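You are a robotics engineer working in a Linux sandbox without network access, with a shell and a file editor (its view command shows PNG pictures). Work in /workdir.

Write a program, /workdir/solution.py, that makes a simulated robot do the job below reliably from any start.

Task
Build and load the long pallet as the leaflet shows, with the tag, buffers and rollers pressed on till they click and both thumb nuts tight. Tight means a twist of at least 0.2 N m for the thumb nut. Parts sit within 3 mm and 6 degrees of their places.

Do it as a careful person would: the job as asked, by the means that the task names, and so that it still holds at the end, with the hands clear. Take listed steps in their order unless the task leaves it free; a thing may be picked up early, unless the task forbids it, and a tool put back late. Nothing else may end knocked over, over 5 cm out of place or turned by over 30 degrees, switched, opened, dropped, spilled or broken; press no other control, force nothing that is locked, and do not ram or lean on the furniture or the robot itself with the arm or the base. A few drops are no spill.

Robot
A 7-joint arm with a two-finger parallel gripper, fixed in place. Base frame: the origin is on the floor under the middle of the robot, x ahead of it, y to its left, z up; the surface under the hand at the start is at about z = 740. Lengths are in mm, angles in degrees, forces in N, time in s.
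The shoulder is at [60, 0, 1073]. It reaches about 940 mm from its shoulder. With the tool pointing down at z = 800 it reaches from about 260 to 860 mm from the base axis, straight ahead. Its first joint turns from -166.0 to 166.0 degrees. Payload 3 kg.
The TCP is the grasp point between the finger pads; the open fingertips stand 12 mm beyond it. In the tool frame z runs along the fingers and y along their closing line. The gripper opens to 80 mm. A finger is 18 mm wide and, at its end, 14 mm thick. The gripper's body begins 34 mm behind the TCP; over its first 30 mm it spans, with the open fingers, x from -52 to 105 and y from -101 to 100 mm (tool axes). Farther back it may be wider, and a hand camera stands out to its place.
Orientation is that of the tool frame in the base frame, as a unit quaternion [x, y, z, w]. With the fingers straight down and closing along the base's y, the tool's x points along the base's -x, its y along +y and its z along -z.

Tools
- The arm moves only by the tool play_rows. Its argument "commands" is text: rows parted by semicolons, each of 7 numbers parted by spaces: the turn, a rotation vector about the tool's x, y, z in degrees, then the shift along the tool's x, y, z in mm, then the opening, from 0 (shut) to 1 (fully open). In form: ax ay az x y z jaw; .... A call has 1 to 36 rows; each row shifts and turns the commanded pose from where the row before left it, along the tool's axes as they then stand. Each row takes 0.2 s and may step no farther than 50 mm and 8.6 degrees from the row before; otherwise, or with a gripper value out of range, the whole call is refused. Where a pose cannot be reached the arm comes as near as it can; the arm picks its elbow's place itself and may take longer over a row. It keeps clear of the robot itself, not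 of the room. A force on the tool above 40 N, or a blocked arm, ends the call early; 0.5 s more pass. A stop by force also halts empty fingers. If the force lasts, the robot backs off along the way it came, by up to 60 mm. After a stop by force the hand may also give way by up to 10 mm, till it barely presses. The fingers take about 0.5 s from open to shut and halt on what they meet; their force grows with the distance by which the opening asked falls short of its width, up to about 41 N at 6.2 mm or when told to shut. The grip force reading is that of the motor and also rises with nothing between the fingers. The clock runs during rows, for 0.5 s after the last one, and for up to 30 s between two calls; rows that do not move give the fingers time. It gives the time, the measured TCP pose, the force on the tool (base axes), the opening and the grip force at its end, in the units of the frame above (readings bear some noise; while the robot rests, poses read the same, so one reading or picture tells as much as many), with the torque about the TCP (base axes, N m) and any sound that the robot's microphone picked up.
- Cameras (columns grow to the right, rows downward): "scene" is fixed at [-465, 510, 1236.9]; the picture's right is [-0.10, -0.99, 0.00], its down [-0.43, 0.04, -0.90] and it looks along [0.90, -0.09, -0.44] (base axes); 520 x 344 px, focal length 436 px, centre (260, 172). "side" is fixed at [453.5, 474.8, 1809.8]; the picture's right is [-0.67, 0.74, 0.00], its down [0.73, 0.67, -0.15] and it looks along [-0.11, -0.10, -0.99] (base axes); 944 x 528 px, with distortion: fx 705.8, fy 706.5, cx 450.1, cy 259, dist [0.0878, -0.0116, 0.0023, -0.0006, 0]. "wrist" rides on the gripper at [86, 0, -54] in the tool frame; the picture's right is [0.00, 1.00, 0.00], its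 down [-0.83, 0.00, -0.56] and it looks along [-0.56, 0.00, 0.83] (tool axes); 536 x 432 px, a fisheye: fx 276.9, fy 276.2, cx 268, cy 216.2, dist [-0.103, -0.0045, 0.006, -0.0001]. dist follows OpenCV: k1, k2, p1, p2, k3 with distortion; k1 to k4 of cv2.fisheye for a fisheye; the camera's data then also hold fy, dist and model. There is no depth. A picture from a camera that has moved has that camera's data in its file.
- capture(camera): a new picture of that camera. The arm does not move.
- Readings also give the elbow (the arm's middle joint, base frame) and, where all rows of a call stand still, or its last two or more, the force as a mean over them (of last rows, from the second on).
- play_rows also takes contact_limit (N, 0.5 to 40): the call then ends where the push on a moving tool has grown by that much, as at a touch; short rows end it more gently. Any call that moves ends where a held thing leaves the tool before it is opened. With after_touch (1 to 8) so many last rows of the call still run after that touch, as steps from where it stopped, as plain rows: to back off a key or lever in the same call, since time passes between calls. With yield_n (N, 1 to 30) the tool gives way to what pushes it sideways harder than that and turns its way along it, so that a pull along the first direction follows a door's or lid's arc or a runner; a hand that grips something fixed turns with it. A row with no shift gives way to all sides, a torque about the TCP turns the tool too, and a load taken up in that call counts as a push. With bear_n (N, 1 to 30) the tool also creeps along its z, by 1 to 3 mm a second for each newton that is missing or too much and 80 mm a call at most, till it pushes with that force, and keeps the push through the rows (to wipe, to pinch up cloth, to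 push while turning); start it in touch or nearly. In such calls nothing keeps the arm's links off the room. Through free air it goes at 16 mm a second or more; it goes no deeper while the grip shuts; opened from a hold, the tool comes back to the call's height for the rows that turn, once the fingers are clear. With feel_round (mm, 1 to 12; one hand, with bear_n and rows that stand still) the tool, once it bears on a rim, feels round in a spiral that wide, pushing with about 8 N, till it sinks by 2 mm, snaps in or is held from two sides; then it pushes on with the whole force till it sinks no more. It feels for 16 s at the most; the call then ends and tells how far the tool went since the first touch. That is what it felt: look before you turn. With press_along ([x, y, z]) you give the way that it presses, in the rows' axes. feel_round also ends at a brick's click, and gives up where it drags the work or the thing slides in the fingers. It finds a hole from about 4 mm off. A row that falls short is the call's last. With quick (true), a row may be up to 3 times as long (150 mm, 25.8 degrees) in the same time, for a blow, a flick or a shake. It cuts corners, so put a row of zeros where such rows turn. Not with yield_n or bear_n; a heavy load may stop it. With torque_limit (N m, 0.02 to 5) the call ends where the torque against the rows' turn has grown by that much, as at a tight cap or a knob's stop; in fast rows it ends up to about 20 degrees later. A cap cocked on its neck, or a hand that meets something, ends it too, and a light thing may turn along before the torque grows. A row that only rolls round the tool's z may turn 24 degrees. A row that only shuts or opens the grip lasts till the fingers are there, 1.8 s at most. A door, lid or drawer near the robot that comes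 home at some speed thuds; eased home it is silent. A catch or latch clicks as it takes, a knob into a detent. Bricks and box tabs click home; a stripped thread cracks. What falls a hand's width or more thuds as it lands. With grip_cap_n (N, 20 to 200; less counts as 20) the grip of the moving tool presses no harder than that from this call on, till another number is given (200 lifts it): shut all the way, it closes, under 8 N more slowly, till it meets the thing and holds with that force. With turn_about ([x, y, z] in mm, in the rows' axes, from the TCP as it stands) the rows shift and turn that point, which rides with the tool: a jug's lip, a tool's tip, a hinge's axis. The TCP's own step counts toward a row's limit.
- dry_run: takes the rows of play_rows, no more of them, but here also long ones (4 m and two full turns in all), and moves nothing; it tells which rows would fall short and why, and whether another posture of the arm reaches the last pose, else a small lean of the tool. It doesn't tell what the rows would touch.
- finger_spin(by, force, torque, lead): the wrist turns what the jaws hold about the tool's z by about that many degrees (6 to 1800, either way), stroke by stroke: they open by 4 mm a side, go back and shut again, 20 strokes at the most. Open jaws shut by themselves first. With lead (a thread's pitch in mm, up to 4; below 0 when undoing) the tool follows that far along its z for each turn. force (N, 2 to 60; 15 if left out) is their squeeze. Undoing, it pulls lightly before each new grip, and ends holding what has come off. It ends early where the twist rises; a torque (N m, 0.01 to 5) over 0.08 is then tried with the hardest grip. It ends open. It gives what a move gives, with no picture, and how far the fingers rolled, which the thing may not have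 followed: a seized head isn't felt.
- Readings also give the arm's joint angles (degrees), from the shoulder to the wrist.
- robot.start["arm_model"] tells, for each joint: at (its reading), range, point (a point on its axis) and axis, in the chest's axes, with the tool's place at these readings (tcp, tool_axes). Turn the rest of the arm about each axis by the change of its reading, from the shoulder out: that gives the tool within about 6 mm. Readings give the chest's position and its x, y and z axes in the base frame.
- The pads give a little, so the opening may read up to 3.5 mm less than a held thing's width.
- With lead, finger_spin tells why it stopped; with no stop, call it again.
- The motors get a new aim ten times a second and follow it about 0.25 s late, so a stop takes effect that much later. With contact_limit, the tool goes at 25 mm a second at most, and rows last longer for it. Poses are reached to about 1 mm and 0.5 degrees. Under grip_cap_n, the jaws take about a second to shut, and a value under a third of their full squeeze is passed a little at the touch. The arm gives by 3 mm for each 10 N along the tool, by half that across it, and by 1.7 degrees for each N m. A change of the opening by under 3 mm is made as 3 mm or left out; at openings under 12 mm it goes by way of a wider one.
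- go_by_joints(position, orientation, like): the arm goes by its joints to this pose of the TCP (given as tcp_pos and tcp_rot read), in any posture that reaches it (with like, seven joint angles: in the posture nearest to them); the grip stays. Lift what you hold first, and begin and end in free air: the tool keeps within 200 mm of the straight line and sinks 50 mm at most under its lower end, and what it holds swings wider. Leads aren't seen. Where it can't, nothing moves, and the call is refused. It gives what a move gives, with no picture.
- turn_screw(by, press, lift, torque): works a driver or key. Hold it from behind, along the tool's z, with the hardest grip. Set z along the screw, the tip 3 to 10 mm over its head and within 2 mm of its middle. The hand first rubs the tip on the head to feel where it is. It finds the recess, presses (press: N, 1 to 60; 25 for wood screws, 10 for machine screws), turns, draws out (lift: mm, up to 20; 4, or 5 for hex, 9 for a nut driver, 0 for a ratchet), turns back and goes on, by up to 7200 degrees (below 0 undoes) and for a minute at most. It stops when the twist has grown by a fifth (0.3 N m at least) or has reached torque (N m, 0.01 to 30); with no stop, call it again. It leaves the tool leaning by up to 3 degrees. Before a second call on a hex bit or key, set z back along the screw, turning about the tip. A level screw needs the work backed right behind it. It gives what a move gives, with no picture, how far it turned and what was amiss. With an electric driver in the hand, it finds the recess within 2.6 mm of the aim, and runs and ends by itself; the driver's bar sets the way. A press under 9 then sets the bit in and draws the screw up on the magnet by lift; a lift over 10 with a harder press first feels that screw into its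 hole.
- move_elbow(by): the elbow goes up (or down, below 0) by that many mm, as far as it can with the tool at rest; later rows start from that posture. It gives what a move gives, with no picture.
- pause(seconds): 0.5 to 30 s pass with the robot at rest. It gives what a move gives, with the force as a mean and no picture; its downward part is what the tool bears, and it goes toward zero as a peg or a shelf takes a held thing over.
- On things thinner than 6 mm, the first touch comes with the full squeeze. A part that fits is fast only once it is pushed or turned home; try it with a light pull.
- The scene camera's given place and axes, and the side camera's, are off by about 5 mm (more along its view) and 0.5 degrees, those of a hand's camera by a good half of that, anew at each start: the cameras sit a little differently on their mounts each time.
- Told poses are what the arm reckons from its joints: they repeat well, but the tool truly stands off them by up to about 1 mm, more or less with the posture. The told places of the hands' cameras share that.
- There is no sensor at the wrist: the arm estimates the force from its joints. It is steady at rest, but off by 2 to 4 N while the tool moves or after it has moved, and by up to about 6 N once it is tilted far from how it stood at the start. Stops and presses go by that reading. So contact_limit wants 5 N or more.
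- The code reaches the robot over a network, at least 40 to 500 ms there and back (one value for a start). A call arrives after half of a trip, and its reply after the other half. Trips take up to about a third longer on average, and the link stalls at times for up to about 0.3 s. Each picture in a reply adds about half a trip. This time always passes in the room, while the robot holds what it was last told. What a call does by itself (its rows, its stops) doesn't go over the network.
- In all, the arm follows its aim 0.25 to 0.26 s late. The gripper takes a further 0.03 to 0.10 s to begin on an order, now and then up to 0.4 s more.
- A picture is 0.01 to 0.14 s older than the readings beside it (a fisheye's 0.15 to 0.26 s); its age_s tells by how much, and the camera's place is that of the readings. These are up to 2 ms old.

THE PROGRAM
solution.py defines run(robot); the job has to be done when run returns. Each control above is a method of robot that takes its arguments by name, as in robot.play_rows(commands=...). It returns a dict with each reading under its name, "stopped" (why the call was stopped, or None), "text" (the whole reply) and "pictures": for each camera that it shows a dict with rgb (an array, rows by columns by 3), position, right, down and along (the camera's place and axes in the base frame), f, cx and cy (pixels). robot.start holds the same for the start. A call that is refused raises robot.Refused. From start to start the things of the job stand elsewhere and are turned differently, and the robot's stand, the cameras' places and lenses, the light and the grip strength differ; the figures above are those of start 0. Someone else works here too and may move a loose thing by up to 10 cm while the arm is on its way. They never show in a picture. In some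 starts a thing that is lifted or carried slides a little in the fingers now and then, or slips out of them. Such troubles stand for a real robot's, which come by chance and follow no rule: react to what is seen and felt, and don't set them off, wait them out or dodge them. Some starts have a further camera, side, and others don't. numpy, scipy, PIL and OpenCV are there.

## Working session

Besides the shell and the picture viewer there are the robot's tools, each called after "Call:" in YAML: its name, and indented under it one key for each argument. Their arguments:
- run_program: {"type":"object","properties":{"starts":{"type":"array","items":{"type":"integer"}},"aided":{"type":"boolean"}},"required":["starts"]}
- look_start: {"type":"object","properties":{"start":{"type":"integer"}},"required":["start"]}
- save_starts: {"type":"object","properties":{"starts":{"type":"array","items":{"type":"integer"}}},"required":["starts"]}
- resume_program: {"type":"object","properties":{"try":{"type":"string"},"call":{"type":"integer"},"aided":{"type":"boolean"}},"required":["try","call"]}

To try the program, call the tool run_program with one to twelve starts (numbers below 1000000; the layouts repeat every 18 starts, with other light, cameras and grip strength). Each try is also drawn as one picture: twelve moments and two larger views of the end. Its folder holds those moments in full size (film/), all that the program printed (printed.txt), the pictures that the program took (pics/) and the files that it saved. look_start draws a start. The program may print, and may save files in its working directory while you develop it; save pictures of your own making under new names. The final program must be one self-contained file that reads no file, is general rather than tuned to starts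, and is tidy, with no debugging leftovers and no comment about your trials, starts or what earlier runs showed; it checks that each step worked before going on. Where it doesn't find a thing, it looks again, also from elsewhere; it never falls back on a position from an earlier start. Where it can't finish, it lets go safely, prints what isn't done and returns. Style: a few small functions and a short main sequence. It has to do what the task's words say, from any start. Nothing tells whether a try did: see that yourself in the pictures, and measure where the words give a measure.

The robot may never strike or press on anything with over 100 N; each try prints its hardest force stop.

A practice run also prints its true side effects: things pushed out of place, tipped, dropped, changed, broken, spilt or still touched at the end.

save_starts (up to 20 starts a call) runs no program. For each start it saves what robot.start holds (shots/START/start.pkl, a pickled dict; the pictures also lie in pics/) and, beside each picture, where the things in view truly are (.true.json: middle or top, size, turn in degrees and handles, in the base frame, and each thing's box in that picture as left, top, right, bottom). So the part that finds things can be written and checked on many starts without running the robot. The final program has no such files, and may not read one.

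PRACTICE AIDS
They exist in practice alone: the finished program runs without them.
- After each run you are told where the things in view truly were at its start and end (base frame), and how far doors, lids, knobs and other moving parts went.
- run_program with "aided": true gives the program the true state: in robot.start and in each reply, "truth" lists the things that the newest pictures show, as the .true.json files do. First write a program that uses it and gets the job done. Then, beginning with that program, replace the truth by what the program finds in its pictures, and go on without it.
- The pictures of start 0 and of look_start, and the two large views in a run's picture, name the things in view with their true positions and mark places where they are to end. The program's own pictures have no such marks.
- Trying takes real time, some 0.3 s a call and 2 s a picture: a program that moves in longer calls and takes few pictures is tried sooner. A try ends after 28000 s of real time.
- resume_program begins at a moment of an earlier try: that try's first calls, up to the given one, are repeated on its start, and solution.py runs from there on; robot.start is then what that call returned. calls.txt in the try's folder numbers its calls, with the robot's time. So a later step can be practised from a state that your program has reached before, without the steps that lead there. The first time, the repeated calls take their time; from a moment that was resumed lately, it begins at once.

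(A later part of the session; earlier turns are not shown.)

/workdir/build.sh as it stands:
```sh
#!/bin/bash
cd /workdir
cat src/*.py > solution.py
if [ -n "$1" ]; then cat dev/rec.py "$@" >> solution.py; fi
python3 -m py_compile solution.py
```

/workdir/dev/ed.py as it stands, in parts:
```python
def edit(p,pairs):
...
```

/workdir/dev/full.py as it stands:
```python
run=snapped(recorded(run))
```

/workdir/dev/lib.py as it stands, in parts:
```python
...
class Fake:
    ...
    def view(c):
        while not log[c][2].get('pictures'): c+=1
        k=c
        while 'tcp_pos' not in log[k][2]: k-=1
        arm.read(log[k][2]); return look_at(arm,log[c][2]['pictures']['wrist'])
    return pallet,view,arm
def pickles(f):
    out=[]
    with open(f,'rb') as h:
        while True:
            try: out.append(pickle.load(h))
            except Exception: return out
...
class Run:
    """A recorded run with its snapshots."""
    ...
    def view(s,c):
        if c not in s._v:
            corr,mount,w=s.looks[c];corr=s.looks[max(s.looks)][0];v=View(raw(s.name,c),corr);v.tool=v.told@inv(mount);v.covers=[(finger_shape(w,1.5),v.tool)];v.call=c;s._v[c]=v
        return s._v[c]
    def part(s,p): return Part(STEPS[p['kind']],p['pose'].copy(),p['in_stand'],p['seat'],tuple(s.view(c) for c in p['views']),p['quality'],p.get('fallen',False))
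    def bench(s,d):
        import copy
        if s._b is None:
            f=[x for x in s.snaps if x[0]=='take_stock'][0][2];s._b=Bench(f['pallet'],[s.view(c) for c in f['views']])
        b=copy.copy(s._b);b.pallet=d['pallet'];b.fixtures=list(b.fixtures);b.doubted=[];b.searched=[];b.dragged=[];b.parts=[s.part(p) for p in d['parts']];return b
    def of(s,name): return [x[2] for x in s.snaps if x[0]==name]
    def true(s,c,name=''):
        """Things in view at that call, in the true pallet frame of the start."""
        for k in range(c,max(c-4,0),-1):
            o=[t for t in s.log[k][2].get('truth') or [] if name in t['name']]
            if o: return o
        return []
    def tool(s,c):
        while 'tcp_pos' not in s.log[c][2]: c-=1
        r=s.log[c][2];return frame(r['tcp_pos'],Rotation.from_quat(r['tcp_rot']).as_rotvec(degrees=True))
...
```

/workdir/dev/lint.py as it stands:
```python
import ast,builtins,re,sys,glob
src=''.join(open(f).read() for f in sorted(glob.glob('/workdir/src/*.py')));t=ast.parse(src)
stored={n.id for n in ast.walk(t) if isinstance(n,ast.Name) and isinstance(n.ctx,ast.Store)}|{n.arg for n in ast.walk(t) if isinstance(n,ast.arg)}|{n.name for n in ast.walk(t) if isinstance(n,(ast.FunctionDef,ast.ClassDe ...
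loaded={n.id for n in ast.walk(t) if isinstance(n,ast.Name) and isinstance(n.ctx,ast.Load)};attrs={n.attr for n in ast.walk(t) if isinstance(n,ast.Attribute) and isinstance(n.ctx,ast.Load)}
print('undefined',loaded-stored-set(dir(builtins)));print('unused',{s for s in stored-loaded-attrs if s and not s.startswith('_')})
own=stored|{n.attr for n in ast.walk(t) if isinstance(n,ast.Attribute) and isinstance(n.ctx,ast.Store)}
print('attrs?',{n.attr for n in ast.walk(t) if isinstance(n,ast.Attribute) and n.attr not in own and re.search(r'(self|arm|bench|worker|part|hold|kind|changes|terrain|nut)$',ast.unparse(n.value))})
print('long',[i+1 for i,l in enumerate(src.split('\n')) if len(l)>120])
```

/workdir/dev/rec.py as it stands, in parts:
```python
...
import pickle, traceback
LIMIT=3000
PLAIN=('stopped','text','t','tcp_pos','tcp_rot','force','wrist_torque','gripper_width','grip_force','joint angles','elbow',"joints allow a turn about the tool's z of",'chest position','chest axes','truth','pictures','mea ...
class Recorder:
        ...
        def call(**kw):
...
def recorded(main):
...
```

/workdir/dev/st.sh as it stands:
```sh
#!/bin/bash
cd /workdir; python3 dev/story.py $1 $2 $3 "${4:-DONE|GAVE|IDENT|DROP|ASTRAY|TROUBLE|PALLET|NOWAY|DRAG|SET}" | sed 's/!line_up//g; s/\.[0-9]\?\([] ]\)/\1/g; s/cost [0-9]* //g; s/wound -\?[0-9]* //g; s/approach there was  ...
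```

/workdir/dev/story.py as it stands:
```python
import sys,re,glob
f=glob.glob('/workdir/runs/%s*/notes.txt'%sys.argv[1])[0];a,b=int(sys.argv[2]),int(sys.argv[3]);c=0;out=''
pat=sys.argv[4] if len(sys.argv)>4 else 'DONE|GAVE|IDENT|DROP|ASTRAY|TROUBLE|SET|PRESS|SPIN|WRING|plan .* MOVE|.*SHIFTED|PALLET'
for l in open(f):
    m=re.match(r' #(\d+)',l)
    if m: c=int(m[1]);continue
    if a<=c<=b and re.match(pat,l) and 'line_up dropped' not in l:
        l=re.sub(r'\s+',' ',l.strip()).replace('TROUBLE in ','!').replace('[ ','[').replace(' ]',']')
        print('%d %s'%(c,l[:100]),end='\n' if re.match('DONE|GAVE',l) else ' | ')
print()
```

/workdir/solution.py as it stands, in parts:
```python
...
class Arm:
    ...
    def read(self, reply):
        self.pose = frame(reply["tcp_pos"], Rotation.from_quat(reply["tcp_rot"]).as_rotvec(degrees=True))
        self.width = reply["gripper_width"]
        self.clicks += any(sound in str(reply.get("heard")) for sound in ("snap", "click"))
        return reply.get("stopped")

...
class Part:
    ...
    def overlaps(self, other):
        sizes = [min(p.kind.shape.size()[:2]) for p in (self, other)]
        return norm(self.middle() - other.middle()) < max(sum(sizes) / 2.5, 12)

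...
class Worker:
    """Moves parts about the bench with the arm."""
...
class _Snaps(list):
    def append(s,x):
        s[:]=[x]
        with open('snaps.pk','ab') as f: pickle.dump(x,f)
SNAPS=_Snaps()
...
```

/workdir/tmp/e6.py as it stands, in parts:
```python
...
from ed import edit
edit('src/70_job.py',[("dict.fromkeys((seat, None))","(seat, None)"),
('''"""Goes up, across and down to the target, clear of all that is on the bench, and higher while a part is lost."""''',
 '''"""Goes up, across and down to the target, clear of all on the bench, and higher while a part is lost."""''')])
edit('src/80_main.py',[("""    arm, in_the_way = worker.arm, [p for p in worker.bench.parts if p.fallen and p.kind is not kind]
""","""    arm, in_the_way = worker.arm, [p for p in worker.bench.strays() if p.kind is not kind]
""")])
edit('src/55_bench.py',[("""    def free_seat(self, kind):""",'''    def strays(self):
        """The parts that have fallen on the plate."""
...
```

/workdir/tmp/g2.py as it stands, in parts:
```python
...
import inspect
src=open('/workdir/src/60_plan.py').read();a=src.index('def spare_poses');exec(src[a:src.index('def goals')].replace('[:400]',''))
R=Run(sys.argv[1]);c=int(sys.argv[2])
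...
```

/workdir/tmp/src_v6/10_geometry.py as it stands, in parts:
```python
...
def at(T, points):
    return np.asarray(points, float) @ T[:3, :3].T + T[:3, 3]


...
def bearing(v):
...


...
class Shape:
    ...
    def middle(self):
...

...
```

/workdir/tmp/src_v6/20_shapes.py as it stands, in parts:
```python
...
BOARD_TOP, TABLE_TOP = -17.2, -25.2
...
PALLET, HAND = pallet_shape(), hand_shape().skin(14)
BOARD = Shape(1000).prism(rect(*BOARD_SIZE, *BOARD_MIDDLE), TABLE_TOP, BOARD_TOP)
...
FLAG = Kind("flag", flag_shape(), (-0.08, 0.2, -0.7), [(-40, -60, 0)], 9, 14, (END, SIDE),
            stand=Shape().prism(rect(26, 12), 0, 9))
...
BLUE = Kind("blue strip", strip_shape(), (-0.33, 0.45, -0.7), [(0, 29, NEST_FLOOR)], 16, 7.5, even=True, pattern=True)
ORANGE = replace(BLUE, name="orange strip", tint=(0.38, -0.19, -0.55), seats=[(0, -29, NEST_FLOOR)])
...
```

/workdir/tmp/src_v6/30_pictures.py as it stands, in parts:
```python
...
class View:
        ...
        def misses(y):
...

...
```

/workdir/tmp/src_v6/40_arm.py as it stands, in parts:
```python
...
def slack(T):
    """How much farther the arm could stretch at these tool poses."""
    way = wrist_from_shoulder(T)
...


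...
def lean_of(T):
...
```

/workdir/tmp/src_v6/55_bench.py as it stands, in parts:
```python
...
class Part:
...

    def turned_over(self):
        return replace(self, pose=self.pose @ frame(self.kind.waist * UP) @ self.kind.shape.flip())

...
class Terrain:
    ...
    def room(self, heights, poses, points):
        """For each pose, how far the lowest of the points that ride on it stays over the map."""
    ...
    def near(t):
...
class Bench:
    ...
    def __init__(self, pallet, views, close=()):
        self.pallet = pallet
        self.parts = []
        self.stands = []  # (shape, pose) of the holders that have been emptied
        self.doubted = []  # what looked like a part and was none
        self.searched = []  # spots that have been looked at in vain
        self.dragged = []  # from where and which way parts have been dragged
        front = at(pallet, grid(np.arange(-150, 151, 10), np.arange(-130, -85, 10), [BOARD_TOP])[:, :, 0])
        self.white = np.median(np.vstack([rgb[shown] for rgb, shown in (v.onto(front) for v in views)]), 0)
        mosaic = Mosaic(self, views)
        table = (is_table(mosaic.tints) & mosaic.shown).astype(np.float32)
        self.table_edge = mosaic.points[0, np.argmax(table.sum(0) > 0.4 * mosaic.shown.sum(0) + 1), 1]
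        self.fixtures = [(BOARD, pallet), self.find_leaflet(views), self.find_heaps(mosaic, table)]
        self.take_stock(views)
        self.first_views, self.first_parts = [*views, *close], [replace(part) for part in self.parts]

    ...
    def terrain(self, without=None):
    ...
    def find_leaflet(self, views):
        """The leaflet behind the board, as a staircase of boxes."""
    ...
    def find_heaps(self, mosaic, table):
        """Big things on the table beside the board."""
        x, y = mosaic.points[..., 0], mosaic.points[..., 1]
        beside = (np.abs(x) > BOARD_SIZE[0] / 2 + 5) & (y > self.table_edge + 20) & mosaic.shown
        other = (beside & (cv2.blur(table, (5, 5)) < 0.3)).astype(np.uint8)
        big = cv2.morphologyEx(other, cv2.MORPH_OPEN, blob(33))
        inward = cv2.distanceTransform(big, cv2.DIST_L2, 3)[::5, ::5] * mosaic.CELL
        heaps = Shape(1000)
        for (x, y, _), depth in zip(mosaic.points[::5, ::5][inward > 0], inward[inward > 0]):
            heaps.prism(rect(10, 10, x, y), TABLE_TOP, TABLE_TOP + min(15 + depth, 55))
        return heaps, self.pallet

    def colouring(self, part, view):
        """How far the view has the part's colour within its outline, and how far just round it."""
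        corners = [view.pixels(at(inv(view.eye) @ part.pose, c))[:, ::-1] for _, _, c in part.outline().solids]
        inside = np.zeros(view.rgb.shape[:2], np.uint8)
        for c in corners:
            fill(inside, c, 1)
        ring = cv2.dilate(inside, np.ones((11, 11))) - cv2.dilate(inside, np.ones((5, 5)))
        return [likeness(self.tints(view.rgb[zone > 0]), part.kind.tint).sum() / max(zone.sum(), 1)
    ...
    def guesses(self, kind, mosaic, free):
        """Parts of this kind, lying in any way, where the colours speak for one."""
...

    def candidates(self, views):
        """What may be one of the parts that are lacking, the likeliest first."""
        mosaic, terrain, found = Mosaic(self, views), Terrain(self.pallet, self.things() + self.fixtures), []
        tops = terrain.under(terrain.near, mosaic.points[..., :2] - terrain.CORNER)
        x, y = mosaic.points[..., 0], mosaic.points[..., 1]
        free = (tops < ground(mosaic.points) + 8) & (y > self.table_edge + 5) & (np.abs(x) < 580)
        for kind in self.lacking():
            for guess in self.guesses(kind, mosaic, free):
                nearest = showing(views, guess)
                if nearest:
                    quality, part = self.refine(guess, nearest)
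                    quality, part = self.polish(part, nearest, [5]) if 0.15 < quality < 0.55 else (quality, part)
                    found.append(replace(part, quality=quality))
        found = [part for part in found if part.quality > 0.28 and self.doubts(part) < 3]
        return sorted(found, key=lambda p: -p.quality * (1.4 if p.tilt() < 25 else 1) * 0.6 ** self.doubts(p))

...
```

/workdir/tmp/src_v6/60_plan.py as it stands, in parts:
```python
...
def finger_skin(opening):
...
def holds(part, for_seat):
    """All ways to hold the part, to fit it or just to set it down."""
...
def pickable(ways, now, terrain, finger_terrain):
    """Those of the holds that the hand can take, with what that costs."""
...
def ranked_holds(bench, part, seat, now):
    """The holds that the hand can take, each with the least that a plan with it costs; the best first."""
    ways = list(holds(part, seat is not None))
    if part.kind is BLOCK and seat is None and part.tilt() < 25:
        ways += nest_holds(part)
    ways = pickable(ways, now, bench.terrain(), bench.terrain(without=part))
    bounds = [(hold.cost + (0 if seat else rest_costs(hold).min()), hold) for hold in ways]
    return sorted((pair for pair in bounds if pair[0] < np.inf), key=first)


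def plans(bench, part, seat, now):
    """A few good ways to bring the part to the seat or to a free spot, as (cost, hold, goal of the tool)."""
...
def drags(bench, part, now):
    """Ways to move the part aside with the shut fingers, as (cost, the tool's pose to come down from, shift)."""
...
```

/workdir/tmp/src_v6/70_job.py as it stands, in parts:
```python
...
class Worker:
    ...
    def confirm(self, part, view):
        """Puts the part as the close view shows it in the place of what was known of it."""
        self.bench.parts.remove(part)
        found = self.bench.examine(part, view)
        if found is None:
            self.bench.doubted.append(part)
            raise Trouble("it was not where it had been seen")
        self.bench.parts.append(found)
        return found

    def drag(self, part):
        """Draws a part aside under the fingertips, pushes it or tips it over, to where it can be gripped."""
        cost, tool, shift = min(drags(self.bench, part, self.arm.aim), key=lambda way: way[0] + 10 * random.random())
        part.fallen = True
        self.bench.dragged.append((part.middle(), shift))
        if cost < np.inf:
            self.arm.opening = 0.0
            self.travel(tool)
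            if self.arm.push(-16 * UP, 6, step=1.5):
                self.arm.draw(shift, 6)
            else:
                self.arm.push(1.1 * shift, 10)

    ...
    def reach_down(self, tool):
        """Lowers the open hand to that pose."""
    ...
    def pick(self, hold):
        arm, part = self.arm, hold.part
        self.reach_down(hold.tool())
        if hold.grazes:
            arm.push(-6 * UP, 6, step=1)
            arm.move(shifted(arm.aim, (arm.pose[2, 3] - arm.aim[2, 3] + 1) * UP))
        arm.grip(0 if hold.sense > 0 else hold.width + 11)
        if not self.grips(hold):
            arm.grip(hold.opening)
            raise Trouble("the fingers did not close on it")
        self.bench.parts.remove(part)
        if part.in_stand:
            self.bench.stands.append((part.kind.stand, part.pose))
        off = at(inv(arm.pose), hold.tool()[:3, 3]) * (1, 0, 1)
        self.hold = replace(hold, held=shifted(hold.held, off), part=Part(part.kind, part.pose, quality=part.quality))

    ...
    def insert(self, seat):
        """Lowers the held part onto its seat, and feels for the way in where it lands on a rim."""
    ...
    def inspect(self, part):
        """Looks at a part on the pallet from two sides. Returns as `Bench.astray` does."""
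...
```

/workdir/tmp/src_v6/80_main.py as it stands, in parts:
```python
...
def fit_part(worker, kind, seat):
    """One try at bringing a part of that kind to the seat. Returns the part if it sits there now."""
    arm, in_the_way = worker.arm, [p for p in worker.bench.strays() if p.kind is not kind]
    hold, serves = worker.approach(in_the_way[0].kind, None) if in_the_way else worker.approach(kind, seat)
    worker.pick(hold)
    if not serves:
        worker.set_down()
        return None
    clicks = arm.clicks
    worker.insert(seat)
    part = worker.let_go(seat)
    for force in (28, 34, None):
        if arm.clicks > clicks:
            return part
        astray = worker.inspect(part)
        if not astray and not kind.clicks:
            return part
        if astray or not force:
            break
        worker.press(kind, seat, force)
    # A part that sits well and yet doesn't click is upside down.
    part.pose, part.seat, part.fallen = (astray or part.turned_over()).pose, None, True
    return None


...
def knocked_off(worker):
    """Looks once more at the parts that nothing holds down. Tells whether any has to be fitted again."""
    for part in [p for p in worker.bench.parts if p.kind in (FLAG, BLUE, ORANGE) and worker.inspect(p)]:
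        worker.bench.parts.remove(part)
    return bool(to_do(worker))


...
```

View /workdir/tmp/a.png

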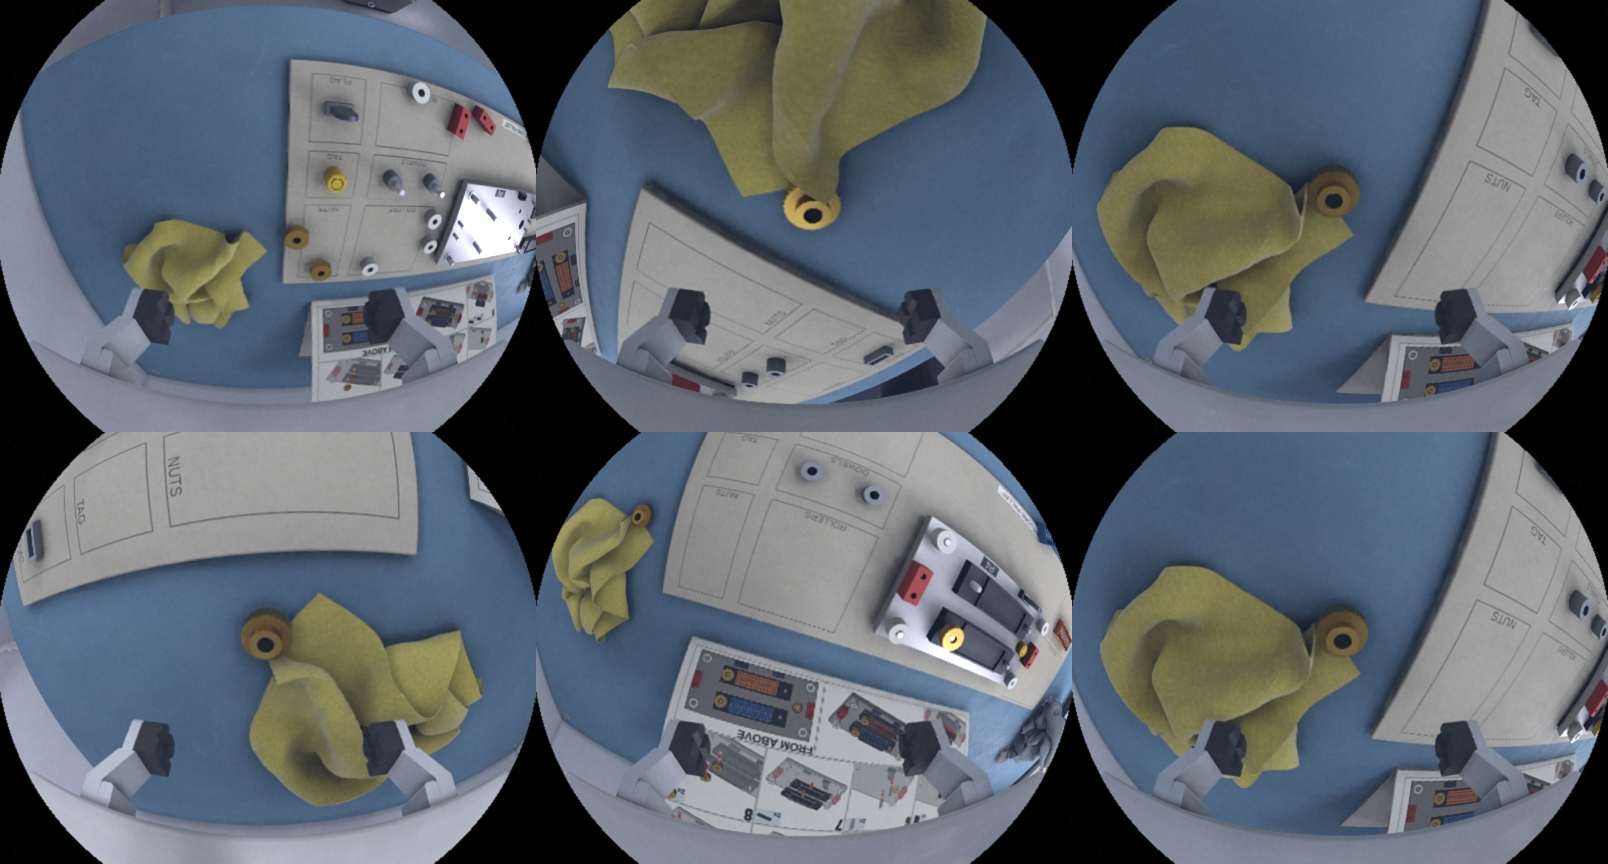

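```bash
cd /workdir; cat > tmp/g7.py <<'EOF'
import sys; sys.path.insert(0,'/workdir/dev')
from lib import *
R=Run('024_start137')
d=[x[2] for x in R.snaps if x[0]=='choose' and x[1]>=404][0]
b=R.bench(d);p=b.parts[d['idx'][0]];seat=d['seat'];now=d['now']
ways=list(holds(p,False));pk=pickable(ways,now,b.terrain(),b.terrain(without=p));rk=ranked_holds(b,p,None,now)
print(len(ways),len(pk),len(rk),len(plans(b,p,None,now)))
print(sorted(round(c) if c<1e9 else -1 for c,_,_ in drags(b,p,now))[-10:])
T=b.terrain(without=p);m=at(T.to_map,p.middle());i,j=m[:2].astype(int)
print(m,(T.near[i-40:i+61:4,j-48:j+49:4]-TABLE_TOP).round().astype(int))
P=np.array([h.tool() for h in ways]);print('slack',np.percentile(slack(P),[0,25,50,75,100]))
ok=slack(P)>7
print('fingers',np.percentile(T.room(T.near,P[ok],finger_skin(30)),[50,90,100]),'hand',np.percentile(T.room(T.wide,P[ok],HAND),[50,90,100]))
EOF
python3 tmp/g7.py; dev/st.sh 024_start142 460 2000 | cut -c1-1500; sed -n '/#500 /,/#548 /p' runs/024_start142/notes.txt | grep -v capture | cut -c1-170
```

```text
570 0 0 0
[-1, -1, -1, -1, -1, -1, -1, -1, -1, -1]
[1193.93  468.76  -16.22] [[ 0  0  0  0  0  0  0  0  0  0  0  0  0  0  0  0  0  0  0  0  0  0  0  0  0]
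 [ 0  0  0  0  0  0  0  0  0  0  0  0  0  0  0  0  0  0  0  0  0  0  0  0  0]
 [ 0  0  0  0  0  0  0  0  0  0  0  0  0  0  0  0  0  0  0  0  0  0  0  0  0]
 [ 0  0  0  0  0  0  0  0  0  0  0  0  0  0  0  0  0  0  0  0  0  0  0  0  0]
 [ 0  0  0  0  0  0  0  0  0  0  0  0  0  0  0  0  0  0  0  0  0  0  0  0  0]
 [ 0  0  0  0  0  0  0  0  0  0  0  0  0  0  0  0  0  0  0  0  0  0  0  0  0]
 [ 0  0  0  0  0  0  0  0  0  0  0  0  0  0  0  0  0  0  0  0  0  0  0  0  0]
 [ 0  0  0  0  0  0  0  0  0  0  0  0  0  0  0  0  0 20 20 22 22 22 20 20  0]
 [ 0  0  0  0  0  0  0  0  0  0  0  0  0  0  0  0 20 20 20 22 22 22 20 20 20]
 [ 0  0  0  0  0  0  0  0  0  0  0  0  0  0  0  0 20 20 20 22 22 22 20 20 20]
 [ 0  0  0  0  0  0  0  0  0  0  0  0  0  0 22 22 29 29 29 31 31 31 29 29 29]
 [ 0  0  0  0  0  0  0  0  0  0  0  0  0  0 22 22 29 29 29 31 31 31 29 29 29]
 [ 0  0  0  0  0  0  0  0  0  0  0  0 19 19 28 28 29 36 36 41 41 41 37 37 31]
 [ 0  0  0  0  0  0  0  0  0  0  0 19 19 19 28 28 36 36 36 41 41 41 37 37 37]
 [ 0  0  0  0  0  0  0  0  0  0  0 19 19 19 28 28 36 36 36 41 41 41 37 37 37]
 [ 0  0  0  0  0  0  0  0  0 17 17 22 22 22 32 32 41 41 41 50 50 50 44 44 44]
 [ 0  0  0  0  0  0  0  0  0 17 17 22 22 22 32 32 41 41 41 50 50 50 44 44 44]
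 [ 0  0  0  0  0  0  0  0  0 22 22 22 31 31 36 36 41 45 45 55 55 55 54 54 49]
 [ 0  0  0  0  0  0  0  0  0 22 22 31 31 31 36 36 45 45 45 55 55 55 54 54 54]
 [ 0  0  0  0  0  0  0  0  0 22 22 31 31 31 36 36 45 45 45 55 55 55 54 54 54]
 [ 0  0  0  0  0  0 17 17 17 26 26 36 36 36 44 44 50 50 50 55 55 55 55 55 55]
 [ 0  0  0  0  0  0 17 17 17 26 26 36 36 36 44 44 50 50 50 55 55 55 55 55 55]
 [ 0  0  0  0  0  0 17 20 20 30 30 36 39 39 49 49 50 55 55 55 55 55 55 55 55]
 [ 0  0  0  0  0  0 20 20 20 30 30 39 39 39 49 49 55 55 55 55 55 55 55 55 55]
 [ 0  0  0  0  0  0 20 20 20 30 30 39 39 39 49 49 55 55 55 55 55 55 55 55 55]
 [ 0  0  0  0  0  0 23 23 23 32 32 42 42 42 51 51 55 55 55 55 55 55 55 55 55]]
slack [-173.87  -11.83   62.92  103.94  144.37]
fingers [-29.69 -17.1  -10.14] hand [-5.17 13.95 27.54]
466  the part slipped out of the fingers | 501 IDENT blue strip [-0 29 19] tilt 0 trust 0.69 |  +blue strip  +orange strip 541 ASTRAY flag [-1.02 -1.52 -0.76] tilt 4 | 547 !approach it was not found | 582 IDENT flag [36 -0 16] tilt 90 trust 0.40 | 588 IDENT flag [55 3 8] tilt 90 trust 0.43 | 594 IDENT flag [-79 -188 -11] tilt 63 trust 0.05 | 600 IDENT flag [-108 -4 9] tilt 90 trust 0.36 | 600 NOWAY flag [55 3 8] | 602 NOWAY flag [55 4 8] | 605 DRAG by [18 -31 0] | 605 !noroom | 642 IDENT flag [0 -5 16] tilt 89 trust 0.46 | 648 IDENT flag [-99 33 25] tilt 168 trust 0.23 | 654 IDENT flag [74 -38 21] tilt 15 trust 0.25 | 660 IDENT flag [2 -62 21] tilt 40 trust 0.35 | 660 NOWAY flag [0 -5 16] | 662 NOWAY flag [0 -5 16] | 662 !noroom | 698 IDENT flag [74 2 22] tilt 164 trust 0.33 | 704 IDENT flag [-39 -60 18] tilt 0 trust 0.52 | 712 IDENT flag [87 -173 5] tilt 13 trust 0.03 | 718 IDENT flag [-109 -20 14] tilt 67 trust 0.23 |  +flag  
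 #500 play 15  t 1105.6 [382.7, 539.7, 857.0] F [0.1, 1.3, 0.9] w 79.8  
IDENT blue strip at [-0.1 29.2 19.8] tilt 0 trust 0.69
 #502 dry_ 7  t None None F None w None  {'every row is in reach': ''}
plan blue strip (0, 29, 12.0) cost 2.1 lean 0 wound 28 open 44 at [-0.1 29.2 19.8] tilt 0
 #503 play 19  t 1130.5 [361.1, 559.2, 830.2] F [1.1, -0.1, 0.5] w 43.8  
examined [-0.    0.18  0.18] tilt 0
 #505 dry_ 2  t None None F None w None  {'every row is in reach': ''}
plan blue strip (0, 29, 12.0) cost 1.0 lean 0 wound 28 open 44 at [-0.2 29.3 20. ] tilt 0
 #506 play 2  t 1132.0 [360.1, 559.4, 820.1] F [0.4, -0.5, 0.7] w 43.8  
 #507 play 2  t 1133.0 [360.0, 558.2, 820.1] F [1.0, 0.4, 0.6] w 43.8  
 #508 play 5 contact_limit=8 t 1134.6 [360.1, 558.5, 797.5] F [0.5, 0.6, 1.1] w 43.8  
 #509 play 2  t 1135.8 [359.9, 558.5, 797.6] F [0.0, -0.1, 1.0] w 29.4  
 #510 play 6  t 1137.7 [359.7, 558.4, 813.7] F [0.8, -0.8, 1.8] w 29.4  
sight pallet [ 0.67 -0.8  -0.18]
 #512 play 2  t 1139.7 [359.8, 557.6, 805.0] F [1.4, 0.2, 2.4] w 29.4  
 #513 play 2  t 1140.7 [359.9, 557.6, 805.1] F [1.3, 0.4, 2.5] w 29.4  
 #514 play 2  t 1141.7 [359.4, 556.6, 804.9] F [1.5, 0.3, 2.4] w 29.4  
 #515 play 2  t 1142.7 [359.4, 556.6, 804.8] F [1.5, 0.5, 2.4] w 29.4  
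lined [0.1 0.5 7.3] lean 0
 #516 play 9 contact_limit=6 t 1144.7 [359.7, 557.2, 797.9] F [1.2, 0.6, 3.7] w 29.4 row 7: changed by as much as was asked 
I blue strip push6 [-0.1 -0.2  0.4]
 #517 play 2  t 1145.9 [359.8, 557.2, 797.9] F [1.1, 0.0, 3.6] w 35.4  
 #518 play 4  t 1147.3 [360.1, 556.8, 833.0] F [0.2, 0.6, -0.1] w 35.4  
 #520 play 12  t 1150.5 [352.5, 551.1, 836.1] F [1.5, -0.6, 0.9] w 80.0  
sits blue strip
DONE blue strip
 #522 dry_ 9  t None None F None w None  {'every row is in reach': ''}
plan orange strip (0, -29, 12.0) cost 2.0 lean 0 wound 55 open 44 at [-182.4 -137.5   -9.2] tilt 0
 #523 play 21  t 1156.7 [113.4, 569.9, 800.2] F [0.6, -1.5, 2.1] w 44.0  
examined [-0.18  0.01 -0.  ] tilt 0
 #525 dry_ 4  t None None F None w None  {'every row is in reach': ''}
plan orange strip (0, -29, 12.0) cost 1.0 lean 0 wound 55 open 44 at [-182.6 -137.6   -9.2] tilt 0
 #526 play 2  t 1162.4 [113.1, 568.9, 790.8] F [0.3, 0.8, 2.2] w 44.0  
 #527 play 5 contact_limit=8 t 1164.0 [113.4, 569.5, 767.9] F [-0.1, -0.9, 2.4] w 44.0  
 #528 play 2  t 1165.2 [113.5, 569.5, 767.9] F [0.1, -0.8, 2.3] w 29.4  
 #529 play 15  t 1168.8 [319.1, 516.1, 812.8] F [0.6, -0.2, 0.4] w 29.4  
sight pallet [ 0.28 -0.64  0.09]
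 #531 play 2  t 1170.8 [319.9, 515.8, 804.6] F [-0.2, -0.5, 0.4] w 29.4  
 #532 play 2  t 1171.8 [318.8, 515.7, 804.4] F [0.2, 0.1, 0.2] w 29.4  
lined [0.  0.3 7.2] lean 0
 #533 play 9 contact_limit=6 t 1173.9 [319.0, 515.5, 797.7] F [1.0, -0.1, 2.7] w 29.4 row 7: changed by as much as was asked 
I orange strip push6 [0.3 0.3 0.5]
 #534 play 2  t 1175.1 [318.6, 515.8, 797.4] F [0.7, 0.7, 1.8] w 35.4  
 #535 play 4  t 1176.5 [317.6, 515.6, 831.9] F [-0.1, 0.0, 0.2] w 35.4  
 #537 play 12  t 1179.7 [310.7, 510.2, 837.1] F [1.1, -0.2, 0.2] w 79.2  
sits orange strip
DONE orange strip
 #540 play 3  t 1182.3 [261.3, 516.9, 836.5] F [2.4, 0.1, 1.2] w 79.2  
ASTRAY flag [-1.02 -1.52 -0.76] tilt 4
 #543 play 4  t 1184.2 [352.6, 551.5, 836.1] F [-0.1, -0.5, 1.3] w 79.2  
sits blue strip
 #546 play 3  t 1186.8 [310.5, 509.6, 836.4] F [1.3, 0.0, 1.6] w 79.2  
sits orange strip
TROUBLE in approach it was not found
 #548 play 4  t 1189.3 [309.7, 510.2, 871.3] F [0.6, 0.2, -0.6] w 79.2  
```

```bash
cd /workdir; sed -n '/^class Shape/,/^def /p' src/10_geometry.py | head -100; cat > tmp/e1.py <<'EOF'
import sys; sys.path.insert(0,'/workdir/dev')
from ed import edit
edit('src/55_bench.py',[
('''    def turned_over(self):''','''    def loosen(self, pose):
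        self.pose, self.seat, self.fallen = pose, None, True

    def turned_over(self):'''),
('''        self.dragged = []  # from where and which way parts have been dragged
''','''        self.dragged = []  # from where and which way parts have been dragged
        self.missed = []  # tool poses in which the fingers failed to take a part
'''),
('''        self.fixtures = [(BOARD, pallet), self.find_leaflet(views), self.find_heaps(mosaic, table)]
''','''        self.heaps = self.find_heaps(mosaic, table), pallet
        self.fixtures = [(BOARD, pallet), self.find_leaflet(views), self.heaps]
'''),
('''        return heaps, self.pallet
''','''        return heaps

    def lower_heaps(self, point):
        """Takes the heaps round the point to be a little lower: their heights are cautious guesses."""
        heaps, pose = self.heaps
        for _, _, corners in heaps.solids:
            if norm((at(pose, corners.mean(0)) - point)[:2]) < 45:
                corners[:, 2] = np.maximum(corners[:, 2] - 10, TABLE_TOP)
'''),
('''    def candidates(self, views):''','''    def misses(self, tool):
        """How often the fingers have failed in about that pose."""
        return sum(norm((tool - T)[:3, 3]) < 6 and abs(tool[:3, 1] @ T[:3, 1]) > 0.94 for T in self.missed)

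    def candidates(self, views):'''),
])
edit('src/60_plan.py',[
('''    ways = pickable(ways, now,''','''    ways = [replace(hold, cost=hold.cost + 2 * bench.misses(hold.tool())) for hold in ways]
    ways = pickable(ways, now,''')])
edit('src/70_job.py',[
('''        cost, tool, shift = min(drags(''','''        self.bench.lower_heaps(part.middle())
        cost, tool, shift = min(drags('''),
('''        arm, part = self.arm, hold.part
        self.reach_down(hold.tool())
''','''        arm, part = self.arm, hold.part
        self.bench.missed.append(hold.tool())
        self.reach_down(hold.tool())
'''),
('''        self.bench.parts.remove(part)
        if part.in_stand:''','''        self.bench.missed.pop()
        self.bench.parts.remove(part)
        if part.in_stand:''')])
edit('src/80_main.py',[
('''    part.pose, part.seat, part.fallen = (astray or part.turned_over()).pose, None, True
''','''    part.loosen((astray or part.turned_over()).pose)
'''),
('''    for part in [p for p in worker.bench.parts if p.kind in (FLAG, BLUE, ORANGE) and worker.inspect(p)]:
        worker.bench.parts.remove(part)
''','''    for part in worker.bench.parts:
        astray = part.kind in (FLAG, BLUE, ORANGE) and worker.inspect(part)
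        if astray:
            part.loosen(astray.pose)
''')])
EOF
python3 tmp/e1.py; sed -i 's/b.dragged=\[\];/b.dragged=[];b.missed=[];/' dev/lib.py; cat > tmp/g7.py <<'EOF'
import sys; sys.path.insert(0,'/workdir/dev')
from lib import *
R=Run('024_start137')
d=[x[2] for x in R.snaps if x[0]=='choose' and x[1]>=404][0]
b=R.bench(d);p=b.parts[d['idx'][0]];seat=d['seat'];now=d['now']
for k in range(4):
    b.lower_heaps(p.middle());t=time.time()
    P=sorted(plans(b,p,None,now),key=first)
    D=sorted(drags(b,p,now),key=first)[:4]
    print(k,[(round(c),int(lean_of(h.tool())),int(bearing((inv(b.pallet)@h.tool())[:3,1]))) for c,h,g in P[:4]],[(round(min(c,999)),(b.pallet[:3,:3].T@s).round()[:2],(T[:3,3]-p.middle()).round()) for c,T,s in D],time.time()-t)
EOF
python3 tmp/g7.py
```

```text
class Shape:
    """Convex prisms and marks on their faces, with their edges sampled into points."""

    def __init__(self, step=2.0):
        self.step = step
        self.solids = []
        self.edges = np.zeros((0, 13))  # point, direction, normals of both faces, sharpness

    def _edge(self, a, b, one, two, sharp, T):
        count = max(1, int(norm(b - a) / self.step))
        points = at(T, a + np.outer((np.arange(count) + 0.5) / count, b - a))
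        axes = np.array([(b - a) / norm(b - a), one, two]) @ T[:3, :3].T
        rows = np.c_[points, np.tile(np.r_[axes.ravel(), sharp], (count, 1))]
        self.edges = np.vstack([self.edges, rows])

    def mark(self, outline, z, facing=1):
        for a, b in zip(outline, np.roll(outline, -1, 0)):
            self._edge(np.r_[a, z], np.r_[b, z], facing * UP, facing * UP, True, np.eye(4))
        return self

    def bore(self, d, height, x=0.0, y=0.0):
        return self.mark(disc(d, x, y, 16), height).mark(disc(d, x, y, 16), 0, -1)

    def solid(self, rings, T=np.eye(4), foot=True, sides=True):
        """Adds the convex solid through the rings, (outline, z) from the lowest up."""
        p = np.array([np.c_[outline, np.full(len(outline), z)] for outline, z in rings])
        along = np.roll(p, -1, 1) - p
        faces = np.cross(along[:-1], p[1:] - p[:-1])
        faces /= norm(faces, axis=2)[..., None]
        for k, i in np.ndindex(p.shape[:2]):
            last = k == len(faces)
            below, above = faces[k - 1, i] if k else -UP, UP if last else faces[k, i]
            if k or foot:
                self._edge(p[k, i], p[k, i] + along[k, i], below, above, last or not k, T)
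            if sides and not last:
                self._edge(p[k, i], p[k + 1, i], above, faces[k, i - 1], above @ faces[k, i - 1] < 0.7, T)
        normals = np.vstack([*faces, UP, -UP]) @ T[:3, :3].T
        offsets = np.r_[(faces * p[:-1]).sum(2).ravel(), p[-1, 0, 2], -p[0, 0, 2]] + normals @ T[:3, 3]
        self.solids.append((normals, offsets, at(T, p.reshape(-1, 3))))
        return self

    def prism(self, outline, low, high, T=np.eye(4), **edges):
        return self.solid([(outline, low), (outline, high)], T, **edges)

    def lathe(self, *profile, n=24):
        """Adds a round solid given as (diameter, z)."""
        return self.solid([(disc(d, n=n), z) for d, z in profile])

    def corners(self):
        return np.vstack([corners for _, _, corners in self.solids])

    def size(self):
        return np.ptp(self.corners(), axis=0)

    def middle(self):
        return self.corners().min(0) + self.size() / 2

    def flip(self):
        """The turn that stands it on its head in the same place."""
        return frame(self.middle(), (0, 180, 0)) @ frame(-self.middle())

    def apart(self, A, B):
        """The farthest that a corner lies apart at the two poses."""
        return norm(at(A, self.corners()) - at(B, self.corners()), axis=1).max()

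    def skin(self, step):
        """Points all over the surface."""
        points = [self.edges[:, :3], self.corners()]
        for normals, offsets, corners in self.solids:
            box = grid(*(np.linspace(a, b, int((b - a) / step) + 2) for a, b in zip(corners.min(0), corners.max(0))))
            depth = (offsets - box @ normals.T).min(-1)
            points.append(box[(-0.01 < depth) & (depth < step / 2)])
        points = np.vstack(points)
        return points[np.unique(np.rint(points / (step / 2)), axis=0, return_index=True)[1]]

    def plus(self, other):
        both = Shape(self.step)
        both.solids, both.edges = self.solids + other.solids, np.vstack([self.edges, other.edges])
        return both

    def contains(self, points):
        return np.any([(points @ normals.T < offsets).all(1) for normals, offsets, _ in self.solids], axis=0)

    def hides(self, points, eye):
        hidden = np.zeros(len(points), bool)
        for normals, offsets, _ in self.solids:
            rate = (eye - points) @ normals.T
            t = (offsets - 0.15 - points @ normals.T) / np.where(np.abs(rate) < 1e-9, 1e-9, rate)
            hidden |= np.where(rate < -1e-9, t, 0).max(1) < np.where(rate >= -1e-9, t, 1).min(1)
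        return hidden

    def seen_edges(self, eye):
        e = self.edges
        sight = eye - e[:, :3]
        one, two = (sight * e[:, 6:9]).sum(1) > 0, (sight * e[:, 9:12]).sum(1) > 0
        e = e[np.where(e[:, 12] > 0, one | two, one != two), :6]
        return e if len(self.solids) == 1 else e[~self.hides(e[:, :3], eye)]

0 [] [(135, array([-25., -25.]), array([-4.,  0., 30.])), (135, array([  9., -35.]), array([-2., -4., 30.])), (136, array([ -9., -35.]), array([-4., -2., 30.])), (174, array([-35.,  -9.]), array([-4.,  3., 30.]))] 4.951297998428345
1 [(66, 38, -62), (66, 38, -47), (69, 28, 132), (69, 28, 117)] [(75, array([-25., -25.]), array([ 5.,  0., 30.])), (75, array([-25., -25.]), array([ 1.,  0., 30.])), (75, array([-25., -25.]), array([-4.,  0., 30.])), (75, array([ -9., -35.]), array([ 4.,  2., 30.]))] 6.151476860046387
2 [(65, 42, -92), (65, 42, -77), (68, 33, 177), (68, 28, 177)] [(61, array([-25.,  25.]), array([  0., -29.,  28.])), (62, array([  9., -35.]), array([15., 25., 28.])), (75, array([  9., -35.]), array([ 3.,  3., 30.])), (75, array([  9., -35.]), array([ 1.,  0., 30.]))] 6.165876626968384
3 [(64, 41, -107), (64, 42, -92), (65, 42, -77), (67, 32, -167)] [(61, array([-25.,  25.]), array([  0., -29.,  28.])), (62, array([  9., -35.]), array([15., 25., 28.])), (75, array([  9., -35.]), array([ 3.,  3., 30.])), (75, array([  9., -35.]), array([ 1.,  0., 30.]))] 6.266598224639893
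```

```bash
cd /workdir; sed -i 's/^LIMIT=3000/LIMIT=2200/' dev/rec.py; python3 - <<'EOF'
s=open('/workdir/dev/lib.py').read()
a=s.index('def pickles');b=s.index('    def true(s,c')
open('/workdir/dev/resume_base.py','w').write('\nimport glob,json,os\n'+s[a:b]+'''
def resumed(name,call):
    """Makes Worker.start take the bench as the earlier run knew it at its first search after that call."""
    def start(w):
        R=Run(name);d=[x[2] for x in R.snaps if x[0]=='review' and x[1]>call][0];b=w.bench=R.bench(d)
        f=[x[2] for x in R.snaps if x[0]=='spots'][0]
        b.first_views=[R.view(c) for c in f['first']];b.first_parts=[R.part(p) for p in f['first_parts']]
        b.stands=[(p.kind.stand,p.pose) for p in b.first_parts if p.in_stand and p.kind.stand and not any(q.in_stand and q.overlaps(p) for q in b.parts)]
        for p in b.parts: p.tight=p.seat is not None
        w.arm.correction,w.arm.mount,_=R.looks[max(R.looks)]
    Worker.start=start
''')
open('/workdir/dev/resume.py','w').write('''
resumed('024_start137',332)
def tighten(worker,nut): return True
run=recorded(run)
''')
EOF
./build.sh dev/snap.py dev/trace.py dev/resume_base.py dev/resume.py; python3 - <<'EOF'
import sys,os
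os.chdir('/tmp')
exec(open('/workdir/solution.py').read().replace("run=recorded(run)",""))
class A: pass
w=Worker.__new__(Worker);w.arm=A();SNAPS.append(('look',0));w.start();print([(p.kind.name,p.seat) for p in w.bench.parts],len(w.bench.stands),len(w.bench.first_views))
EOF
sed -n '330,336p' runs/024_start137/calls.txt
```

```text
[('orange strip', None), ('blue strip', None), ('tag', (-94, 0, -8)), ('buffer', (-122, 0, 0)), ('buffer', (122, 0, 0)), ('roller', (-114, 50, 2)), ('roller', (114, 50, 2)), ('roller', (-114, -50, 2)), ('roller', (114, -50, 2)), ('flag', (-40, -60, 0)), ('dowel', (-62, 29, -10)), ('dowel', (-62, -29, -10)), ('nest block', (0, 29, 0)), ('nest block', (0, -29, 0)), ('thumb nut', (62, 29, 20.5))] 3 14
330 634.5 s play_rows
331 635.9 s play_rows
332 637.4 s play_rows
333 638.8 s play_rows
334 638.9 s capture
335 640.5 s play_rows
336 640.6 s capture
```

Call:
resume_program:
  try: "024_start137"
  call: 334
  aided: true

```text
start 137: the program ran to its end; ended at 645 s after 2 calls; force stops 0; side effects: none; picture: runs/025_start137/film.png
truly, at the start (base frame, mm): dowel pin middle [571.0, 296.0, 765.0], turned -45.0 degrees; nest block middle [350.0, 689.0, 756.0], turned -44.0 degrees; terminal strip middle [251.0, 590.0, 756.0], turned -48.0 degrees; dowel pin middle [610.0, 257.0, 765.0], turned -45.0 degrees; nest block middle [301.0, 529.0, 756.0], turned 46.0 degrees; terminal strip middle [295.0, 394.0, 754.0], turned -16.0 degrees; sensor flag middle [608.0, 163.0, 768.0], turned -45.0 degrees; corner roller middle [614.0, 380.0, 755.0], turned -50.0 degrees; corner roller middle [697.0, 343.0, 755.0], turned -45.0 degrees; corner roller middle [528.0, 197.0, 755.0], turned -119.0 degrees; corner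 roller middle [592.0, 344.0, 755.0], turned 84.0 degrees; end buffer middle [497.0, 255.0, 757.0], turned 121.0 degrees; thumb nut middle [742.0, 297.0, 756.0], turned -45.0 degrees; end buffer middle [455.0, 281.0, 757.0], turned -160.0 degrees; thumb nut middle [729.0, 237.0, 756.0], turned -10.0 degrees; data tag middle [656.0, 211.0, 758.0], turned -45.0 degrees
truly, at the end (base frame, mm): dowel pin middle [457.0, 531.0, 773.0], turned -21.0 degrees; nest block middle [501.0, 488.0, 774.0], turned -45.0 degrees; terminal strip middle [251.0, 590.0, 756.0], turned -48.0 degrees; dowel pin middle [417.0, 490.0, 773.0], turned -18.0 degrees; nest block middle [461.0, 446.0, 774.0], turned 135.0 degrees; terminal strip middle [294.0, 393.0, 754.0], turned -16.0 degrees; sensor flag middle [410.0, 453.0, 785.0], turned -45.0 degrees; corner roller middle [526.0, 351.0, 775.0], turned -31.0 degrees; corner roller middle [597.0, 421.0, 775.0], turned -37.0 degrees; corner roller middle [436.0, 583.0, 775.0], turned -92.0 degrees; corner roller middle [365.0, 512.0, 775.0], turned 94.0 degrees; end buffer middle [395.0, 553.0, 775.0], turned 135.0 degrees; thumb nut middle [545.0, 443.0, 785.0], turned -50.0 degrees; end buffer middle [567.0, 380.0, 775.0], turned 135.0 degrees; thumb nut middle [773.0, 202.0, 749.0], turned 90.0 degrees; data tag middle [414.0, 533.0, 767.0], turned -1.0 degrees
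Stopped: list index out of range.
Not done: tag, buffer, buffer, roller, roller, roller, roller, flag, dowel, dowel, nest block, nest block, thumb nut, thumb nut, blue strip, orange strip.
```

```bash
cd /workdir; sed -i "s/^        R=Run(name);d=/        SNAPS.append(('look',0,0,0,0));R=Run(name);d=/" dev/resume_base.py; ./build.sh dev/snap.py dev/trace.py dev/resume_base.py dev/resume.py; cat runs/025_start137/notes.txt | head -5
```

```text
 #1 play 4  t 643.3 [682.3, 145.5, 971.6] F [1.0, 0.8, 0.1] w 80.0  
recovered
 #2 play 3  t 644.6 [682.4, 145.9, 1051.7] F [0.4, 0.3, 0.6] w 80.0  
MEMORY 212 cpu 3
```

Call:
resume_program:
  try: "024_start137"
  call: 334
  aided: true

```text
start 137: the program ran to its end; ended at 1126 s after 225 calls; force stops 0; side effects: none; picture: runs/026_start137/film.png
truly, at the start (base frame, mm): dowel pin middle [571.0, 296.0, 765.0], turned -45.0 degrees; nest block middle [350.0, 689.0, 756.0], turned -44.0 degrees; terminal strip middle [251.0, 590.0, 756.0], turned -48.0 degrees; dowel pin middle [610.0, 257.0, 765.0], turned -45.0 degrees; nest block middle [301.0, 529.0, 756.0], turned 46.0 degrees; terminal strip middle [295.0, 394.0, 754.0], turned -16.0 degrees; sensor flag middle [608.0, 163.0, 768.0], turned -45.0 degrees; corner roller middle [614.0, 380.0, 755.0], turned -50.0 degrees; corner roller middle [697.0, 343.0, 755.0], turned -45.0 degrees; corner roller middle [528.0, 197.0, 755.0], turned -119.0 degrees; corner roller middle [592.0, 344.0, 755.0], turned 84.0 degrees; end buffer middle [497.0, 255.0, 757.0], turned 121.0 degrees; thumb nut middle [742.0, 297.0, 756.0], turned -45.0 degrees; end buffer middle [455.0, 281.0, 757.0], turned -160.0 degrees; thumb nut middle [729.0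, 237.0, 756.0], turned -10.0 degrees; data tag middle [656.0, 211.0, 758.0], turned -45.0 degrees
truly, at the end (base frame, mm): dowel pin middle [458.0, 531.0, 773.0], turned -21.0 degrees; nest block middle [501.0, 488.0, 774.0], turned -45.0 degrees; terminal strip middle [460.0, 446.0, 785.0], turned -45.0 degrees; dowel pin middle [417.0, 490.0, 773.0], turned -18.0 degrees; nest block middle [461.0, 446.0, 774.0], turned 135.0 degrees; terminal strip middle [502.0, 488.0, 785.0], turned -45.0 degrees; sensor flag middle [410.0, 453.0, 785.0], turned -45.0 degrees; corner roller middle [526.0, 351.0, 775.0], turned -31.0 degrees; corner roller middle [597.0, 421.0, 775.0], turned -37.0 degrees; corner roller middle [436.0, 583.0, 775.0], turned -92.0 degrees; corner roller middle [365.0, 512.0, 775.0], turned 94.0 degrees; end buffer middle [395.0, 553.0, 775.0], turned 135.0 degrees; thumb nut middle [545.0, 443.0, 785.0], turned -50.0 degrees; end buffer middle [567.0, 380.0, 775.0], turned 135.0 degrees; thumb nut middle [504.0, 402.0, 793.0], turned -134.0 degrees; data tag middle [414.0, 533.0, 767.0], turned -1.0 degrees
The pallet is built and loaded.
```

```bash
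cd /workdir; dev/st.sh 026_start137 0 2000 'DONE|GAVE|IDENT|DROP|ASTRAY|TROUBLE|PALLET|NOWAY|DRAG|SET|plan' | cut -c1-2000
```

```text
0 !approach it was not found | 29 PALLET [-0 0 0] [-0 -0 0] | 35 IDENT nut [394 18 -17] tilt 175 trust 0.50 | 41 IDENT nut [62 29 20] tilt 0 trust 0.00 | 47 IDENT nut [-86 -3 14] tilt 64 trust 0.21 | 53 IDENT nut [-223 -75 4] tilt 52 trust 0.24 | 53 NOWAY nut [394 18 -17] | 55 NOWAY nut [393 19 -17] | 58 DRAG by [-18 -31 0] | 58 !noroom | 91 PALLET [-0 0 0] [-0 -0 0] | 97 IDENT nut [400 -5 -17] tilt 179 trust 0.73 | 98 plan nut MOVE lean 24 open 40 [400 -5 -17] tilt 179 | 101 plan nut MOVE lean 20 open 40 [400 -4 -17] tilt 179 | 110 SET DOWN [280 -15 -2] | 111 plan nut MOVE lean 35 open 40 [280 -15 -2] tilt 110 | 114 plan nut (62, -29, 20.5) lean 34 open 40 [267 -13 -6] tilt 48 |  +nut 131 plan blue strip (0, 29, 12.0) lean 9 open 44 [-79 -184 -11] tilt 9 | 134 plan blue strip (0, 29, 12.0) lean 9 open 44 [-80 -184 -11] tilt 9 | 139  the part slipped out of the fingers | 168 PALLET [-0 0 0] [-0 -0 0] | 174 IDENT blue strip [-61 -198 -12] tilt 23 trust 0.61 | 174 NOWAY blue strip [-61 -198 -12] | 177 plan blue strip (0, 29, 12.0) lean 22 open 38 [-61 -198 -12] tilt 22 | 180 plan blue strip (0, 29, 12.0) lean 22 open 38 [-61 -198 -12] tilt 22 |  +blue strip 198 plan orange strip (0, -29, 12.0) lean 0 open 44 [-249 -74 -9] tilt 0 | 201 plan orange strip (0, -29, 12.0) lean 0 open 44 [-249 -75 -9] tilt 0 |  +orange strip  
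```

```bash
cd /workdir; ./build.sh && python3 dev/lint.py; ./build.sh dev/snap.py dev/trace.py dev/full.py
```

```text
undefined set()
unused {'run'}
attrs? set()
long []
```

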